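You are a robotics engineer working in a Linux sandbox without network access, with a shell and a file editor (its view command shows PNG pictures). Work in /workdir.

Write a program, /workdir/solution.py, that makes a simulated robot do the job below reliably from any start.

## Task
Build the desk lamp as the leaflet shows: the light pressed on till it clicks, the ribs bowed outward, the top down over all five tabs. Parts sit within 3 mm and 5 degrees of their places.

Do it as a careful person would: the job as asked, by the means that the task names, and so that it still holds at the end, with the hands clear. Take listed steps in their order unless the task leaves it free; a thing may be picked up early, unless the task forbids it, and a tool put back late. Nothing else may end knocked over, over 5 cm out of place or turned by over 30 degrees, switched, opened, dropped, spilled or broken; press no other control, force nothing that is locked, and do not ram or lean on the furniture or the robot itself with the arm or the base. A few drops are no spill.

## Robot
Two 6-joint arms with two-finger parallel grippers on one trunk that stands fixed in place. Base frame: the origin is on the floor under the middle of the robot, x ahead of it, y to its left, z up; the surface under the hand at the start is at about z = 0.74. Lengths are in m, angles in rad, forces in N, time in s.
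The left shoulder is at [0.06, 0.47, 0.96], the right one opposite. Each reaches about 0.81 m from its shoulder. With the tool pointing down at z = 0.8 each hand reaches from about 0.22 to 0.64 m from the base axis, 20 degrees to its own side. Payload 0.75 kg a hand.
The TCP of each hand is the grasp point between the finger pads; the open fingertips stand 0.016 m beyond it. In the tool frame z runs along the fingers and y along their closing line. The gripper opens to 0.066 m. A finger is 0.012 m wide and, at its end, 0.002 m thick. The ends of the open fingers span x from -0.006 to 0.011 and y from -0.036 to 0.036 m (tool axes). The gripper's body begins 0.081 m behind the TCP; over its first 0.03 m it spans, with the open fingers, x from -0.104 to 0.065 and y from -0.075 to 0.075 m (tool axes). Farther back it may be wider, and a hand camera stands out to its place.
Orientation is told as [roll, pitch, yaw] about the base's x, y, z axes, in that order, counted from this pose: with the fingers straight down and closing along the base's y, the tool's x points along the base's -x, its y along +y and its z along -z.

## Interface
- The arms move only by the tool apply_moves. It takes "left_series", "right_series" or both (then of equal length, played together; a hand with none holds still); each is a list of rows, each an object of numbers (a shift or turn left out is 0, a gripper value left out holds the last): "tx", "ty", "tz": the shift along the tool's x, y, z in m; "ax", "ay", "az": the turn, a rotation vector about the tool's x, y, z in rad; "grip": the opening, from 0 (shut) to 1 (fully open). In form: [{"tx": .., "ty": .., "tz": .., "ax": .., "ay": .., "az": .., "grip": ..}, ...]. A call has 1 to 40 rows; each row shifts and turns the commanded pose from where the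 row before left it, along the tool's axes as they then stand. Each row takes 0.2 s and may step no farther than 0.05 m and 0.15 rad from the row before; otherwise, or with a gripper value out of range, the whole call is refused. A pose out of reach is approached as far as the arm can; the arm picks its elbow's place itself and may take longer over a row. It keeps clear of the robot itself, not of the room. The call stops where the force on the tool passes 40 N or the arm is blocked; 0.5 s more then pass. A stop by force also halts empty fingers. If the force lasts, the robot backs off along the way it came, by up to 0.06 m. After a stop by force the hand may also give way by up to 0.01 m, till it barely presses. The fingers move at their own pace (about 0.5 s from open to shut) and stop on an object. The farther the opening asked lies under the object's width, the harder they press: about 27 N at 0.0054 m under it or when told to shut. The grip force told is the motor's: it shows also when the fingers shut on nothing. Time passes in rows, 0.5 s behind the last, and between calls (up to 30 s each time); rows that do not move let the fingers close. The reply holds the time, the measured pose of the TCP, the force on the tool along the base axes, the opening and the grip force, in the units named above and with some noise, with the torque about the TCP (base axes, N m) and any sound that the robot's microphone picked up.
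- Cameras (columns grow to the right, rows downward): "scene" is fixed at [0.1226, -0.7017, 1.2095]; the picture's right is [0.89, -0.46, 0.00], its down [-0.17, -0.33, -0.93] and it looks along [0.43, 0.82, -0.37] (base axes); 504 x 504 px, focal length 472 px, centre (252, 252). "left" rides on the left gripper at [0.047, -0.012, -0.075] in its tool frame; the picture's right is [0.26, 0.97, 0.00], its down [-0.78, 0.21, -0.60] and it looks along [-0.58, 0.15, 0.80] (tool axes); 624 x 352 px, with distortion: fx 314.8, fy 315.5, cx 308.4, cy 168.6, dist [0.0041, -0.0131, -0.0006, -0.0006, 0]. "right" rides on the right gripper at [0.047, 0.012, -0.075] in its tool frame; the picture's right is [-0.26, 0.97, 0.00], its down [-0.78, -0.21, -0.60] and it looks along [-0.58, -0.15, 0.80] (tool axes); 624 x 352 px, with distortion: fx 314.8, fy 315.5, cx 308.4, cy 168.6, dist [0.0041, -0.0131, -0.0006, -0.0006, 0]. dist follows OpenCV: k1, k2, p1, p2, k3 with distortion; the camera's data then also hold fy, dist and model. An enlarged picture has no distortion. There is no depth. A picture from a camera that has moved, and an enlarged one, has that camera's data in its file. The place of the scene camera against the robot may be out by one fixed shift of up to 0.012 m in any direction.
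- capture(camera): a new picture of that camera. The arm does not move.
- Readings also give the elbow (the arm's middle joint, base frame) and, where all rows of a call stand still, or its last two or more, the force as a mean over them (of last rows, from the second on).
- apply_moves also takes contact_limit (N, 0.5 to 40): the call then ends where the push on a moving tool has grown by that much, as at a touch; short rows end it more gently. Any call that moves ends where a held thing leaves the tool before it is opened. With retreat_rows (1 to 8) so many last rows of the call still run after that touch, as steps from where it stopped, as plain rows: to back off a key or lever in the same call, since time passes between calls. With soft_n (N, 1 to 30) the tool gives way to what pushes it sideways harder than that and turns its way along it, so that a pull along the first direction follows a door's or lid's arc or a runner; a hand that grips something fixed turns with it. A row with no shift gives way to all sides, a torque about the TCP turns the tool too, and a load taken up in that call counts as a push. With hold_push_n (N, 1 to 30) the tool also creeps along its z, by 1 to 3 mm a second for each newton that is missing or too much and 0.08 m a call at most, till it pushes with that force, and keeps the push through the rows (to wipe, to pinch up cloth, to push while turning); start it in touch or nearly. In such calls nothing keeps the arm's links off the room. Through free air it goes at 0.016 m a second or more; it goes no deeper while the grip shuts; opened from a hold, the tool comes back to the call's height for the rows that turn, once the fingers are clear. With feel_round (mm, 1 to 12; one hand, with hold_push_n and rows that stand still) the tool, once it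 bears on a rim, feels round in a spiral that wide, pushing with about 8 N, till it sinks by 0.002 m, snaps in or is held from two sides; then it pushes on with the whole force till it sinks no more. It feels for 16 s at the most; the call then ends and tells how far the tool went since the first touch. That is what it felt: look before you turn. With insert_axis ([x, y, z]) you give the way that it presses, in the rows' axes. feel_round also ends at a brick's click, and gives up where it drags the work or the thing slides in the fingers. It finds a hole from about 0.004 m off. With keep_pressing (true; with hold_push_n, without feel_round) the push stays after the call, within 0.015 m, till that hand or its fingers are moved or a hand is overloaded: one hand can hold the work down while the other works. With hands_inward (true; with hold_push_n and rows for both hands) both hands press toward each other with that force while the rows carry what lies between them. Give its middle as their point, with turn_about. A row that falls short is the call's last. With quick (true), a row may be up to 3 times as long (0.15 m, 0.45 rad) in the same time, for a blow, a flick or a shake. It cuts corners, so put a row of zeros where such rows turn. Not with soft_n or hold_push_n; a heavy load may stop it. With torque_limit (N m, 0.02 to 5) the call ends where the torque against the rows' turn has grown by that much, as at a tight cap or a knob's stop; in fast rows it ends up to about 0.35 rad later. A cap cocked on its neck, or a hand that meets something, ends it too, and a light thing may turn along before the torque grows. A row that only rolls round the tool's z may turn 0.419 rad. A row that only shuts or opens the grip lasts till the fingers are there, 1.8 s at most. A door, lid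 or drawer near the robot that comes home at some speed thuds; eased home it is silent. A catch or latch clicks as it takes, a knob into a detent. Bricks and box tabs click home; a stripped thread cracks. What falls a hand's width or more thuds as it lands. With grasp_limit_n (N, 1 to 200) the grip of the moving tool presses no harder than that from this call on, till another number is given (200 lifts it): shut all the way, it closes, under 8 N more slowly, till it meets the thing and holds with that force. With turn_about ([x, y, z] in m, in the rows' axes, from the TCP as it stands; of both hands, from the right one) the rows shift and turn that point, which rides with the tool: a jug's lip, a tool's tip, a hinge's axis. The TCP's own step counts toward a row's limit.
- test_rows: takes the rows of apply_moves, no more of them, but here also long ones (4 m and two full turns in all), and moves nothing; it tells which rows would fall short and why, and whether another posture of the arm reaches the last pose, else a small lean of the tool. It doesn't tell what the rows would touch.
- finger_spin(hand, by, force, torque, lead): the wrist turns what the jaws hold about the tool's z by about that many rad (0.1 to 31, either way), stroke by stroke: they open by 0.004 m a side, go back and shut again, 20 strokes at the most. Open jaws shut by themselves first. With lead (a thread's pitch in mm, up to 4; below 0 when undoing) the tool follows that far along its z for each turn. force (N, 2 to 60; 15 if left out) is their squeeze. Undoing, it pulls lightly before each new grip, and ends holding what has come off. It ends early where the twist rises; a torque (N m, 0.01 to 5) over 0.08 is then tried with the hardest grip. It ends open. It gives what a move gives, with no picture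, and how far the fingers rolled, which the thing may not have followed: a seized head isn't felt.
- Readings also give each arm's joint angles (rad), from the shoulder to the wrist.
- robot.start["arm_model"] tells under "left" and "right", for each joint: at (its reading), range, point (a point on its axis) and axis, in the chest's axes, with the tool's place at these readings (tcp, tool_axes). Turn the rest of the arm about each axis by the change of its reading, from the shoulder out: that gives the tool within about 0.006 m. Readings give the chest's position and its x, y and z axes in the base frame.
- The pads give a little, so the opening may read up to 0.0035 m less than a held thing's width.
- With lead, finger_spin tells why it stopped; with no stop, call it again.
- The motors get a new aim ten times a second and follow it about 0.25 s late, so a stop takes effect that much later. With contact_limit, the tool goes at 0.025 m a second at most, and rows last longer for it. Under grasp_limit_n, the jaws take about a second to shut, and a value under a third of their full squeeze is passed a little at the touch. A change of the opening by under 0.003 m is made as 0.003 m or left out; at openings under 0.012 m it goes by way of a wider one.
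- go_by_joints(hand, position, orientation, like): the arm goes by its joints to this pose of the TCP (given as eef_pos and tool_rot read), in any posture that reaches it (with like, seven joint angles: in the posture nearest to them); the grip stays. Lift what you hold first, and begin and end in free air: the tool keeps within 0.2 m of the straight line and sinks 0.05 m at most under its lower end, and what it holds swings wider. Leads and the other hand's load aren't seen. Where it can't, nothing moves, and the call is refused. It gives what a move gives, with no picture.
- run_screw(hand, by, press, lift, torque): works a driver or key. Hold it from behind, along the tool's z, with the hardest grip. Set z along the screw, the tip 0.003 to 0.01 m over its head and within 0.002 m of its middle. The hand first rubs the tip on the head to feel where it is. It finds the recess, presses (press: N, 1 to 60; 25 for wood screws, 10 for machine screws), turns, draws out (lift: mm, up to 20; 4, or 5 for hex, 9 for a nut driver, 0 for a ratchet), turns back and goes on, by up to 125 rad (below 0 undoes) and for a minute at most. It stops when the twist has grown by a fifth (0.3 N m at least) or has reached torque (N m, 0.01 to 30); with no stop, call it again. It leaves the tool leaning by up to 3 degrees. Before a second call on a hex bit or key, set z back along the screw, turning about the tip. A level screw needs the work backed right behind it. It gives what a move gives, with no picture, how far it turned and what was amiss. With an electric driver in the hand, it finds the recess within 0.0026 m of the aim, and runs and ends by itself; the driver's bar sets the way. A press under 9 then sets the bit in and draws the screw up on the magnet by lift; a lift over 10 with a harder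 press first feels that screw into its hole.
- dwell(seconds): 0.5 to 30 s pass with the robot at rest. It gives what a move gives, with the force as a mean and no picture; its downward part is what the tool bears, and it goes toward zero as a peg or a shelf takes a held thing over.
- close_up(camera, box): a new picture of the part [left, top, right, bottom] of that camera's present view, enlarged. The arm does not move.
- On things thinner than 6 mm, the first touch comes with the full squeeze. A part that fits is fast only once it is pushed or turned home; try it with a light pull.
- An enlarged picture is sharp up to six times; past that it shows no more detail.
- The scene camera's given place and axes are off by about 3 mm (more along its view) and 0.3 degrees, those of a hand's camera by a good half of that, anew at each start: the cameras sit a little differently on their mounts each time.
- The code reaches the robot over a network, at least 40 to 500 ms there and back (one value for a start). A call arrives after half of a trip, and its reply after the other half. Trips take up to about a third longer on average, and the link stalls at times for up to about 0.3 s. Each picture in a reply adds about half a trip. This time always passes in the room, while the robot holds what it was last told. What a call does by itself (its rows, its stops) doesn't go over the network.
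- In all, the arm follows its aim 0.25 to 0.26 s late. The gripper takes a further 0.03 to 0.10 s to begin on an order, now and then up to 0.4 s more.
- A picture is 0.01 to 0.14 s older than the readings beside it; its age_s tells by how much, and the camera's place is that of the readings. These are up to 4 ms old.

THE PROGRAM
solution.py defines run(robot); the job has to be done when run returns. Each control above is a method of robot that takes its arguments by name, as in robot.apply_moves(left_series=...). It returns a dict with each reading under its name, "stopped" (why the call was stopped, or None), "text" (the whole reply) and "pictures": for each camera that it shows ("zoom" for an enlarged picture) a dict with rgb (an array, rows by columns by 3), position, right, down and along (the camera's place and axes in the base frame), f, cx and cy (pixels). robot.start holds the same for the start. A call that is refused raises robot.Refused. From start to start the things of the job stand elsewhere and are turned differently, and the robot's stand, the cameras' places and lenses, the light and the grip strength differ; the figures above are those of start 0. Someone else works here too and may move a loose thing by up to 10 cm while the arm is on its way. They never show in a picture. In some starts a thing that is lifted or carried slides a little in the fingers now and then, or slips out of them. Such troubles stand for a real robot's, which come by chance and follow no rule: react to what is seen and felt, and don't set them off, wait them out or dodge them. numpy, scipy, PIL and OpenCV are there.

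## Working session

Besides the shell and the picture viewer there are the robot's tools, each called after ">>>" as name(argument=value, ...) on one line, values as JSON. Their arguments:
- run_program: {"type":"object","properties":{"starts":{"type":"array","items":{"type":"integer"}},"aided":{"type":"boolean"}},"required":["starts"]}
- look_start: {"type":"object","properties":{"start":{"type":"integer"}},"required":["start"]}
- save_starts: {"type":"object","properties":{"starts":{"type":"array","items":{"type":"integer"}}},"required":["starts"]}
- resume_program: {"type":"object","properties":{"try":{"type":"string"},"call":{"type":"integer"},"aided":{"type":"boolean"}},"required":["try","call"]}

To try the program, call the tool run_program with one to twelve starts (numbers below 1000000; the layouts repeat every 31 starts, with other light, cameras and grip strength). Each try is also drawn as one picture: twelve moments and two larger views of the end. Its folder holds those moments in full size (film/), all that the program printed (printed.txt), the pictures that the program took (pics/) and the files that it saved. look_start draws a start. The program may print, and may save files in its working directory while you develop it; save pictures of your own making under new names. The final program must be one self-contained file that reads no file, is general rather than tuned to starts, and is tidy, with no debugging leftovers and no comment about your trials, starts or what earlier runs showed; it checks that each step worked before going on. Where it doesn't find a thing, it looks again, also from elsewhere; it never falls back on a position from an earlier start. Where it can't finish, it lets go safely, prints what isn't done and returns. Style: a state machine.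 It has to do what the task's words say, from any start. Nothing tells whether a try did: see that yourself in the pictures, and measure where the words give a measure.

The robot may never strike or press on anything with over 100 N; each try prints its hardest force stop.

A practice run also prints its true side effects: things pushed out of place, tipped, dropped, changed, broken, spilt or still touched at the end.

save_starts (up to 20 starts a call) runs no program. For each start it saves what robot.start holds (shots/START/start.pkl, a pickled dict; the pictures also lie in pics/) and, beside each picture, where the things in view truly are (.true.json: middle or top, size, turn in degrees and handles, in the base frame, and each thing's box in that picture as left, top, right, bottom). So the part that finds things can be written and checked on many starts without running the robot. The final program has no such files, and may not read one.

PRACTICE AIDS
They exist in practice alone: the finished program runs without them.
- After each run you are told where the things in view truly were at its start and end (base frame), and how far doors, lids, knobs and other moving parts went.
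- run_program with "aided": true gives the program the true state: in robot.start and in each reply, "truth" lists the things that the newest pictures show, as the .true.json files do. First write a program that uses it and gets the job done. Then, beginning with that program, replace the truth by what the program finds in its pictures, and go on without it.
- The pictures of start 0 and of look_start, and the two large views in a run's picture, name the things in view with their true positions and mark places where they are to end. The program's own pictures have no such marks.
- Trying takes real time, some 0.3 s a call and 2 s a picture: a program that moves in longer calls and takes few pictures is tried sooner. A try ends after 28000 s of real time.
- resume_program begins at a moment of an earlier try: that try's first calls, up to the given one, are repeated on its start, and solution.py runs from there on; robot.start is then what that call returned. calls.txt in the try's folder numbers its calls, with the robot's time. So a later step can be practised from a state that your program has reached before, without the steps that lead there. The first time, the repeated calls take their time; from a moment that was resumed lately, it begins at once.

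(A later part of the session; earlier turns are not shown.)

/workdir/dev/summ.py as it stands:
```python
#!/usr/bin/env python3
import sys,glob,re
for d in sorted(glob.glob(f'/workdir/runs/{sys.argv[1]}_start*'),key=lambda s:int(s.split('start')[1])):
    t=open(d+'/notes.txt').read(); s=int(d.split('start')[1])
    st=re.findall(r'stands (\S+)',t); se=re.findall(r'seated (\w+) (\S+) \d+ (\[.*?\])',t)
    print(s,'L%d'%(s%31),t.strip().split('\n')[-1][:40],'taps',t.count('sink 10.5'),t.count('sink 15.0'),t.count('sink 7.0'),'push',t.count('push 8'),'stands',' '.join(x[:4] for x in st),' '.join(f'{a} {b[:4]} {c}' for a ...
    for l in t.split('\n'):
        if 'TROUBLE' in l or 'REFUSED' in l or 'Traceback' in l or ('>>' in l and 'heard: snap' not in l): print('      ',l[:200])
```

>>> run_program(starts=[74,75,76,77,78,79,80,105,106,107,108,109])

```text
start 74: the program ran to its end; ended at 716 s after 403 calls; force stops 0; side effects: none; picture: runs/053_start74/film.png
truly, at the start (base frame, m): lamp base middle [0.325, 0.132, 0.756], turned -176.0 degrees; shade tube middle [0.562, 0.191, 0.795], turned -163.0 degrees; plywood rib middle [0.501, 0.035, 0.816], turned 163.0 degrees; plywood rib middle [0.488, -0.009, 0.816], turned 163.0 degrees; plywood rib middle [0.475, -0.053, 0.816], turned 163.0 degrees; plywood rib middle [0.462, -0.097, 0.816], turned 163.0 degrees; plywood rib middle [0.449, -0.141, 0.816], turned 163.0 degrees; lamp top middle [0.674, 0.46, 0.753], turned -41.0 degrees; puck light middle [0.398, 0.262, 0.753], turned -61.0 degrees; slotted block middle [0.482, -0.055, 0.75], turned -107.0 degrees; leaflet middle [0.751, 0.02, 0.873], turned -82.0 degrees
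truly, at the end (base frame, m): lamp base middle [0.441, 0.29, 0.756], turned -178.0 degrees; shade tube middle [0.441, 0.289, 0.82], turned -143.0 degrees; plywood rib middle [0.474, 0.246, 0.82], turned -52.0 degrees; plywood rib middle [0.41, 0.244, 0.82], turned -124.0 degrees; plywood rib middle [0.388, 0.305, 0.82], turned 164.0 degrees; plywood rib middle [0.439, 0.345, 0.82], turned 92.0 degrees; plywood rib middle [0.493, 0.308, 0.82], turned 20.0 degrees; lamp top middle [0.441, 0.29, 0.892], turned -106.0 degrees
The lamp is built.

start 75: the program ran to its end; ended at 923 s after 542 calls; force stops 0; side effects: none; picture: runs/053_start75/film.png
truly, at the start (base frame, m): lamp base middle [0.486, 0.075, 0.756], turned -142.0 degrees; shade tube middle [0.639, 0.291, 0.795], turned -35.0 degrees; plywood rib middle [0.451, -0.073, 0.816], turned 178.0 degrees; plywood rib middle [0.449, -0.119, 0.816], turned 178.0 degrees; plywood rib middle [0.448, -0.165, 0.816], turned 178.0 degrees; plywood rib middle [0.446, -0.211, 0.816], turned 178.0 degrees; plywood rib middle [0.445, -0.257, 0.816], turned 178.0 degrees; lamp top middle [0.462, 0.426, 0.753], turned -149.0 degrees; puck light middle [0.495, 0.265, 0.753], turned 123.0 degrees; slotted block middle [0.455, -0.166, 0.75], turned -92.0 degrees
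truly, at the end (base frame, m): lamp base middle [0.431, 0.278, 0.756], turned -130.0 degrees; shade tube middle [0.431, 0.278, 0.82], turned -20.0 degrees; plywood rib middle [0.445, 0.225, 0.82], turned -76.0 degrees; plywood rib middle [0.385, 0.249, 0.82], turned -148.0 degrees; plywood rib middle [0.39, 0.314, 0.82], turned 140.0 degrees; plywood rib middle [0.452, 0.329, 0.82], turned 68.0 degrees; plywood rib middle [0.486, 0.274, 0.82], turned -4.0 degrees; lamp top middle [0.432, 0.278, 0.892], turned 158.0 degrees; slotted block middle [0.453, -0.16, 0.75], turned -91.0 degrees
press_light: the base is not where it was
The lamp is built.

start 76: the program ran to its end; ended at 659 s after 418 calls; force stops 0; side effects: none; picture: runs/053_start76/film.png
truly, at the start (base frame, m): lamp base middle [0.354, 0.109, 0.756], turned 115.0 degrees; shade tube middle [0.545, 0.229, 0.795], turned -22.0 degrees; plywood rib middle [0.476, -0.08, 0.816], turned -157.0 degrees; plywood rib middle [0.494, -0.122, 0.816], turned -157.0 degrees; plywood rib middle [0.512, -0.165, 0.816], turned -157.0 degrees; plywood rib middle [0.53, -0.207, 0.816], turned -157.0 degrees; plywood rib middle [0.548, -0.249, 0.816], turned -157.0 degrees; lamp top middle [0.489, 0.396, 0.753], turned -19.0 degrees; puck light middle [0.566, 0.125, 0.753], turned 74.0 degrees; slotted block middle [0.518, -0.162, 0.75], turned -67.0 degrees; leaflet middle [0.77, 0.097, 0.873], turned -93.0 degrees
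truly, at the end (base frame, m): lamp base middle [0.41, 0.237, 0.756], turned 108.0 degrees; shade tube middle [0.41, 0.238, 0.82], turned -29.0 degrees; plywood rib middle [0.442, 0.193, 0.82], turned -54.0 degrees; plywood rib middle [0.378, 0.193, 0.82], turned -126.0 degrees; plywood rib middle [0.358, 0.254, 0.82], turned 162.0 degrees; plywood rib middle [0.41, 0.292, 0.82], turned 90.0 degrees; plywood rib middle [0.462, 0.255, 0.82], turned 18.0 degrees; lamp top middle [0.41, 0.238, 0.892], turned -36.0 degrees; slotted block middle [0.512, -0.161, 0.75], turned -67.0 degrees
The lamp is built.

start 77: the program ran to its end; ended at 727 s after 412 calls; force stops 0; side effects: none; picture: runs/053_start77/film.png
truly, at the start (base frame, m): lamp base middle [0.415, 0.138, 0.756], turned -120.0 degrees; shade tube middle [0.419, 0.304, 0.795], turned -173.0 degrees; plywood rib middle [0.433, -0.004, 0.816], turned -175.0 degrees; plywood rib middle [0.437, -0.05, 0.816], turned -175.0 degrees; plywood rib middle [0.441, -0.096, 0.816], turned -175.0 degrees; plywood rib middle [0.445, -0.142, 0.816], turned -175.0 degrees; plywood rib middle [0.449, -0.187, 0.816], turned -175.0 degrees; lamp top middle [0.545, 0.4, 0.753], turned 162.0 degrees; puck light middle [0.594, 0.076, 0.753], turned -114.0 degrees; slotted block middle [0.448, -0.095, 0.75], turned -85.0 degrees
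truly, at the end (base frame, m): lamp base middle [0.441, 0.258, 0.756], turned -125.0 degrees; shade tube middle [0.442, 0.258, 0.82], turned -175.0 degrees; plywood rib middle [0.459, 0.206, 0.82], turned -71.0 degrees; plywood rib middle [0.397, 0.226, 0.82], turned -143.0 degrees; plywood rib middle [0.396, 0.29, 0.82], turned 145.0 degrees; plywood rib middle [0.457, 0.31, 0.82], turned 73.0 degrees; plywood rib middle [0.496, 0.259, 0.82], turned 1.0 degrees; lamp top middle [0.441, 0.258, 0.892], turned 163.0 degrees
The lamp is built.

start 78: the program ran to its end; ended at 882 s after 543 calls; force stops 0; side effects: none; picture: runs/053_start78/film.png
truly, at the start (base frame, m): lamp base middle [0.5, 0.259, 0.756], turned 81.0 degrees; shade tube middle [0.345, 0.314, 0.795], turned 9.0 degrees; plywood rib middle [0.465, 0.089, 0.816], turned 153.0 degrees; plywood rib middle [0.444, 0.049, 0.816], turned 153.0 degrees; plywood rib middle [0.423, 0.008, 0.816], turned 153.0 degrees; plywood rib middle [0.402, -0.033, 0.816], turned 153.0 degrees; plywood rib middle [0.381, -0.074, 0.816], turned 153.0 degrees; lamp top middle [0.39, 0.558, 0.753], turned 164.0 degrees; puck light middle [0.579, 0.116, 0.753], turned 154.0 degrees; slotted block middle [0.429, 0.005, 0.75], turned -117.0 degrees
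truly, at the end (base frame, m): lamp base middle [0.471, 0.3, 0.756], turned 84.0 degrees; shade tube middle [0.471, 0.3, 0.82], turned 10.0 degrees; plywood rib middle [0.483, 0.247, 0.82], turned -78.0 degrees; plywood rib middle [0.424, 0.273, 0.82], turned -150.0 degrees; plywood rib middle [0.431, 0.337, 0.82], turned 138.0 degrees; plywood rib middle [0.526, 0.295, 0.82], turned -6.0 degrees; lamp top middle [0.472, 0.3, 0.892], turned 156.0 degrees
take_part: the light is not where it was
set_round: the left arm fell short: stopped in row 5 (left hand): the held thing left the tool; the commanded pose is now the measured one
fetch_block: it found no way there; nothing moved
The lamp is built.

start 79: the program ran to its end; ended at 698 s after 402 calls; force stops 0; side effects: none; picture: runs/053_start79/film.png
truly, at the start (base frame, m): lamp base middle [0.421, 0.152, 0.756], turned 76.0 degrees; shade tube middle [0.396, 0.01, 0.795], turned -89.0 degrees; plywood rib middle [0.57, -0.165, 0.816], turned 166.0 degrees; plywood rib middle [0.559, -0.209, 0.816], turned 166.0 degrees; plywood rib middle [0.547, -0.254, 0.816], turned 166.0 degrees; plywood rib middle [0.536, -0.299, 0.816], turned 166.0 degrees; plywood rib middle [0.525, -0.343, 0.816], turned 166.0 degrees; lamp top middle [0.571, 0.415, 0.753], turned 66.0 degrees; puck light middle [0.593, 0.084, 0.753], turned -98.0 degrees
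truly, at the end (base frame, m): lamp base middle [0.425, 0.269, 0.756], turned 82.0 degrees; shade tube middle [0.425, 0.269, 0.82], turned -138.0 degrees; plywood rib middle [0.377, 0.243, 0.82], turned -152.0 degrees; plywood rib middle [0.386, 0.307, 0.82], turned 136.0 degrees; plywood rib middle [0.449, 0.318, 0.82], turned 64.0 degrees; plywood rib middle [0.48, 0.261, 0.82], turned -8.0 degrees; lamp top middle [0.426, 0.268, 0.892], turned 10.0 degrees; slotted block middle [0.557, -0.252, 0.75], turned -105.0 degrees
The lamp is built.

start 80: the program ran to its end; ended at 875 s after 509 calls; force stops 0; side effects: none; picture: runs/053_start80/film.png
truly, at the start (base frame, m): lamp base middle [0.537, -0.007, 0.756], turned 56.0 degrees; shade tube middle [0.344, 0.26, 0.795], turned -20.0 degrees; plywood rib middle [0.561, -0.171, 0.816], turned -172.0 degrees; plywood rib middle [0.568, -0.216, 0.816], turned -172.0 degrees; plywood rib middle [0.575, -0.262, 0.816], turned -172.0 degrees; plywood rib middle [0.581, -0.307, 0.816], turned -172.0 degrees; plywood rib middle [0.588, -0.353, 0.816], turned -172.0 degrees; lamp top middle [0.571, 0.318, 0.753], turned 35.0 degrees; puck light middle [0.424, 0.157, 0.753], turned -4.0 degrees; slotted block middle [0.581, -0.261, 0.75], turned -82.0 degrees
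truly, at the end (base frame, m): lamp base middle [0.431, 0.307, 0.756], turned 31.0 degrees; shade tube middle [0.43, 0.307, 0.82], turned -10.0 degrees; plywood rib middle [0.459, 0.26, 0.82], turned -59.0 degrees; plywood rib middle [0.395, 0.266, 0.82], turned -131.0 degrees; plywood rib middle [0.381, 0.328, 0.82], turned 157.0 degrees; plywood rib middle [0.436, 0.361, 0.82], turned 85.0 degrees; plywood rib middle [0.484, 0.319, 0.82], turned 13.0 degrees; lamp top middle [0.431, 0.307, 0.892], turned -41.0 degrees; slotted block middle [0.58, -0.259, 0.75], turned -81.0 degrees
place_base: the left arm fell short: stopped in row 28 (left hand): the held thing left the tool; the commanded pose is now the measured one
The lamp is built.

start 105: the program ran to its end; ended at 871 s after 464 calls; force stops 0; side effects: none; picture: runs/053_start105/film.png
truly, at the start (base frame, m): lamp base middle [0.325, 0.133, 0.756], turned -176.0 degrees; shade tube middle [0.561, 0.191, 0.795], turned -163.0 degrees; plywood rib middle [0.501, 0.036, 0.816], turned 164.0 degrees; plywood rib middle [0.488, -0.009, 0.816], turned 164.0 degrees; plywood rib middle [0.475, -0.053, 0.816], turned 164.0 degrees; plywood rib middle [0.462, -0.097, 0.816], turned 164.0 degrees; plywood rib middle [0.449, -0.141, 0.816], turned 164.0 degrees; lamp top middle [0.673, 0.46, 0.753], turned -41.0 degrees; puck light middle [0.398, 0.263, 0.753], turned -61.0 degrees; slotted block middle [0.482, -0.055, 0.75], turned -106.0 degrees; leaflet middle [0.751, 0.02, 0.873], turned -82.0 degrees
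truly, at the end (base frame, m): lamp base middle [0.443, 0.29, 0.756], turned -178.0 degrees; shade tube middle [0.443, 0.289, 0.82], turned -149.0 degrees; plywood rib middle [0.477, 0.247, 0.82], turned -52.0 degrees; plywood rib middle [0.413, 0.244, 0.82], turned -124.0 degrees; plywood rib middle [0.39, 0.304, 0.82], turned 164.0 degrees; plywood rib middle [0.441, 0.345, 0.82], turned 92.0 degrees; plywood rib middle [0.495, 0.309, 0.82], turned 20.0 degrees; lamp top middle [0.444, 0.29, 0.892], turned -106.0 degrees
set_round: the left arm fell short: stopped in row 5 (left hand): the held thing left the tool; the commanded pose is now the measured one
The lamp is built.

start 106: the program ran to its end; ended at 1063 s after 510 calls; force stops 0; side effects: none; picture: runs/053_start106/film.png
truly, at the start (base frame, m): lamp base middle [0.486, 0.075, 0.756], turned -142.0 degrees; shade tube middle [0.639, 0.291, 0.795], turned -35.0 degrees; plywood rib middle [0.451, -0.073, 0.816], turned 178.0 degrees; plywood rib middle [0.449, -0.119, 0.816], turned 178.0 degrees; plywood rib middle [0.448, -0.165, 0.816], turned 178.0 degrees; plywood rib middle [0.446, -0.211, 0.816], turned 178.0 degrees; plywood rib middle [0.445, -0.257, 0.816], turned 178.0 degrees; lamp top middle [0.462, 0.426, 0.753], turned -149.0 degrees; puck light middle [0.495, 0.265, 0.753], turned 123.0 degrees; slotted block middle [0.455, -0.166, 0.75], turned -92.0 degrees
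truly, at the end (base frame, m): lamp base middle [0.448, 0.258, 0.756], turned -136.0 degrees; shade tube middle [0.448, 0.258, 0.82], turned -40.0 degrees; plywood rib middle [0.456, 0.204, 0.82], turned -82.0 degrees; plywood rib middle [0.399, 0.234, 0.82], turned -154.0 degrees; plywood rib middle [0.41, 0.298, 0.82], turned 134.0 degrees; plywood rib middle [0.474, 0.307, 0.82], turned 62.0 degrees; plywood rib middle [0.502, 0.249, 0.82], turned -10.0 degrees; lamp top middle [0.449, 0.258, 0.892], turned -136.0 degrees; slotted block middle [0.453, -0.16, 0.75], turned -91.0 degrees
take_part: the left arm fell short: stopped in row 6 (left hand): the held thing left the tool; the commanded pose is now the measured one
The lamp is built.

start 107: the program ran to its end; ended at 834 s after 470 calls; force stops 0; side effects: none; picture: runs/053_start107/film.png
truly, at the start (base frame, m): lamp base middle [0.354, 0.109, 0.756], turned 115.0 degrees; shade tube middle [0.545, 0.229, 0.795], turned -22.0 degrees; plywood rib middle [0.476, -0.08, 0.816], turned -157.0 degrees; plywood rib middle [0.494, -0.122, 0.816], turned -157.0 degrees; plywood rib middle [0.512, -0.165, 0.816], turned -157.0 degrees; plywood rib middle [0.53, -0.207, 0.816], turned -157.0 degrees; plywood rib middle [0.548, -0.249, 0.816], turned -157.0 degrees; lamp top middle [0.489, 0.396, 0.753], turned -19.0 degrees; puck light middle [0.566, 0.125, 0.753], turned 74.0 degrees
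truly, at the end (base frame, m): lamp base middle [0.43, 0.279, 0.756], turned 113.0 degrees; shade tube middle [0.43, 0.28, 0.82], turned -15.0 degrees; plywood rib middle [0.467, 0.239, 0.82], turned -49.0 degrees; plywood rib middle [0.403, 0.233, 0.82], turned -121.0 degrees; plywood rib middle [0.377, 0.292, 0.82], turned 167.0 degrees; plywood rib middle [0.426, 0.334, 0.82], turned 95.0 degrees; plywood rib middle [0.481, 0.302, 0.82], turned 23.0 degrees; lamp top middle [0.431, 0.28, 0.892], turned -31.0 degrees
take_part: the tube is not where it was
The lamp is built.

start 108: the program ran to its end; ended at 702 s after 452 calls; force stops 0; side effects: none; picture: runs/053_start108/film.png
truly, at the start (base frame, m): lamp base middle [0.415, 0.138, 0.756], turned -120.0 degrees; shade tube middle [0.419, 0.304, 0.795], turned -173.0 degrees; plywood rib middle [0.433, -0.004, 0.816], turned -175.0 degrees; plywood rib middle [0.437, -0.05, 0.816], turned -175.0 degrees; plywood rib middle [0.441, -0.096, 0.816], turned -175.0 degrees; plywood rib middle [0.445, -0.142, 0.816], turned -175.0 degrees; plywood rib middle [0.449, -0.187, 0.816], turned -175.0 degrees; lamp top middle [0.545, 0.4, 0.753], turned 162.0 degrees; puck light middle [0.594, 0.076, 0.753], turned -114.0 degrees; slotted block middle [0.448, -0.095, 0.75], turned -85.0 degrees; leaflet middle [0.773, 0.047, 0.873], turned -97.0 degrees
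truly, at the end (base frame, m): lamp base middle [0.42, 0.237, 0.756], turned -124.0 degrees; shade tube middle [0.42, 0.237, 0.82], turned 173.0 degrees; plywood rib middle [0.439, 0.186, 0.82], turned -70.0 degrees; plywood rib middle [0.377, 0.203, 0.82], turned -142.0 degrees; plywood rib middle [0.375, 0.267, 0.82], turned 146.0 degrees; plywood rib middle [0.435, 0.29, 0.82], turned 74.0 degrees; plywood rib middle [0.475, 0.239, 0.82], turned 2.0 degrees; lamp top middle [0.421, 0.237, 0.892], turned 164.0 degrees
take_part: the tube is not where it was
The lamp is built.

start 109: the program ran to its end; ended at 711 s after 415 calls; force stops 0; side effects: none; picture: runs/053_start109/film.png
truly, at the start (base frame, m): lamp base middle [0.5, 0.259, 0.756], turned 81.0 degrees; shade tube middle [0.345, 0.314, 0.795], turned 9.0 degrees; plywood rib middle [0.465, 0.089, 0.816], turned 153.0 degrees; plywood rib middle [0.444, 0.049, 0.816], turned 153.0 degrees; plywood rib middle [0.423, 0.008, 0.816], turned 153.0 degrees; plywood rib middle [0.402, -0.033, 0.816], turned 153.0 degrees; plywood rib middle [0.381, -0.074, 0.816], turned 153.0 degrees; lamp top middle [0.39, 0.558, 0.753], turned 164.0 degrees; puck light middle [0.579, 0.116, 0.753], turned 154.0 degrees; slotted block middle [0.429, 0.005, 0.75], turned -117.0 degrees; leaflet middle [0.77, 0.233, 0.873], turned -80.0 degrees
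truly, at the end (base frame, m): lamp base middle [0.47, 0.292, 0.756], turned 83.0 degrees; shade tube middle [0.47, 0.293, 0.82], turned 13.0 degrees; plywood rib middle [0.48, 0.239, 0.82], turned -79.0 degrees; plywood rib middle [0.422, 0.266, 0.82], turned -151.0 degrees; plywood rib middle [0.43, 0.33, 0.82], turned 137.0 degrees; plywood rib middle [0.524, 0.285, 0.82], turned -7.0 degrees; lamp top middle [0.47, 0.293, 0.892], turned 155.0 degrees
The lamp is built.
```

```bash
cd /workdir/dev; ./summ.py 053 2>&1 | head -150; wc -l p*.py
```

```text
74 L12 401|711 == finish real 928 taps 5 1 1 push 1 stands 0.93 0.91 0.90 0.90 0.93 tube 0.94 [0.69 -0.64 1.25] top 0.88 [0.59 -0.24 -0.71]
75 L13 540|918 == finish real 1211 taps 9 1 1 push 1 stands 0.78 0.95 0.96 0.93 0.95 tube 0.94 [-0.32 0.04 1.26] top 0.93 [-0.48 -0.96 -0.56]
       126|218 !! TROUBLE press_light the base is not where it was
76 L14 416|654 == finish real 910 taps 7 1 2 push 1 stands 0.91 0.97 0.84 0.89 0.93 tube 0.91 [0.42 -0.01 1.10] top 0.89 [0.55 0.06 -0.94]
77 L15 410|721 == finish real 947 taps 5 1 1 push 1 stands 0.93 0.93 0.91 0.93 0.90 tube 0.95 [0.82 -0.56 1.42] top 0.85 [-0.35 -0.13 -0.78]
78 L16 541|876 == finish real 1200 taps 8 1 1 push 1 stands 0.80 0.92 0.93 0.84 0.87 tube 0.93 [-0.29 0.46 1.36] top 0.86 [-0.13 -0.15 -0.95]
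       113|182 !! TROUBLE take_part the light is not where it was
       206|329   >> stopped in row 5 (left hand): the held thing left the tool; the commanded pose is now the measured one | 
       206|329 !! TROUBLE set_round the left arm fell short: stopped in row 5 (left hand): the held thing left the tool; the commanded pose is now the measured one
       269|426 REFUSED go_by_joints it found no way there; nothing moved
       269|426 !! TROUBLE fetch_block it found no way there; nothing moved
79 L17 400|693 == finish real 928 taps 5 1 1 push 1 stands 0.92 0.93 0.91 0.87 0.91 tube 0.97 [1.32 0.17 0.31] top 0.90 [0.81 -0.21 -1.27]
80 L18 507|870 == finish real 1162 taps 9 1 1 push 1 stands 0.73 0.86 0.77 0.83 0.85 tube 0.93 [0.37 0.75 1.38] top 0.87 [0.43 -0.26 -0.54]
       99|174   >> stopped in row 28 (left hand): the held thing left the tool; the commanded pose is now the measured one | 
       99|174 !! TROUBLE place_base the left arm fell short: stopped in row 28 (left hand): the held thing left the tool; the commanded pose is now the measured one
105 L12 462|866 == finish real 1102 taps 7 1 1 push 1 stands 0.93 0.91 0.88 0.89 0.94 tube 0.86 [0.62 -0.52 1.38] top 0.90 [0.38 -0.43 -0.89]
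       140|260   >> stopped in row 5 (left hand): the held thing left the tool; the commanded pose is now the measured one | 
       140|260 !! TROUBLE set_round the left arm fell short: stopped in row 5 (left hand): the held thing left the tool; the commanded pose is now the measured one
106 L13 508|1056 == finish real 1329 taps 11 1 1 push 1 stands 0.97 0.93 0.93 0.93 0.95 tube 0.95 [-0.56 -0.55 0.88] top 0.85 [0.07 -1.12 -0.73]
       151|313   >> stopped in row 6 (left hand): the held thing left the tool; the commanded pose is now the measured one | 
       151|313 !! TROUBLE take_part the left arm fell short: stopped in row 6 (left hand): the held thing left the tool; the commanded pose is now the measured one
107 L14 468|828 == finish real 1085 taps 5 1 1 push 1 stands 0.83 0.89 0.83 0.80 0.84 tube 0.93 [-0.18 0.43 1.16] top 0.85 [0.97 0.35 -0.76]
       164|290 !! TROUBLE take_part the tube is not where it was
108 L15 450|697 == finish real 957 taps 5 1 1 push 1 stands 0.90 0.90 0.87 0.94 0.90 tube 0.94 [-0.55 -0.10 1.15] top 0.92 [0.30 0.20 -0.70]
       164|244 !! TROUBLE take_part the tube is not where it was
109 L16 413|705 == finish real 955 taps 8 1 1 push 1 stands 0.80 0.81 0.81 0.71 0.78 tube 0.95 [-0.21 -0.00 1.17] top 0.89 [0.06 -0.33 -0.90]
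  199 p1_core.py
  425 p2_vision.py
  292 p3_arm.py
  214 p4_plan.py
  744 p5_job.py
 1874 total
```

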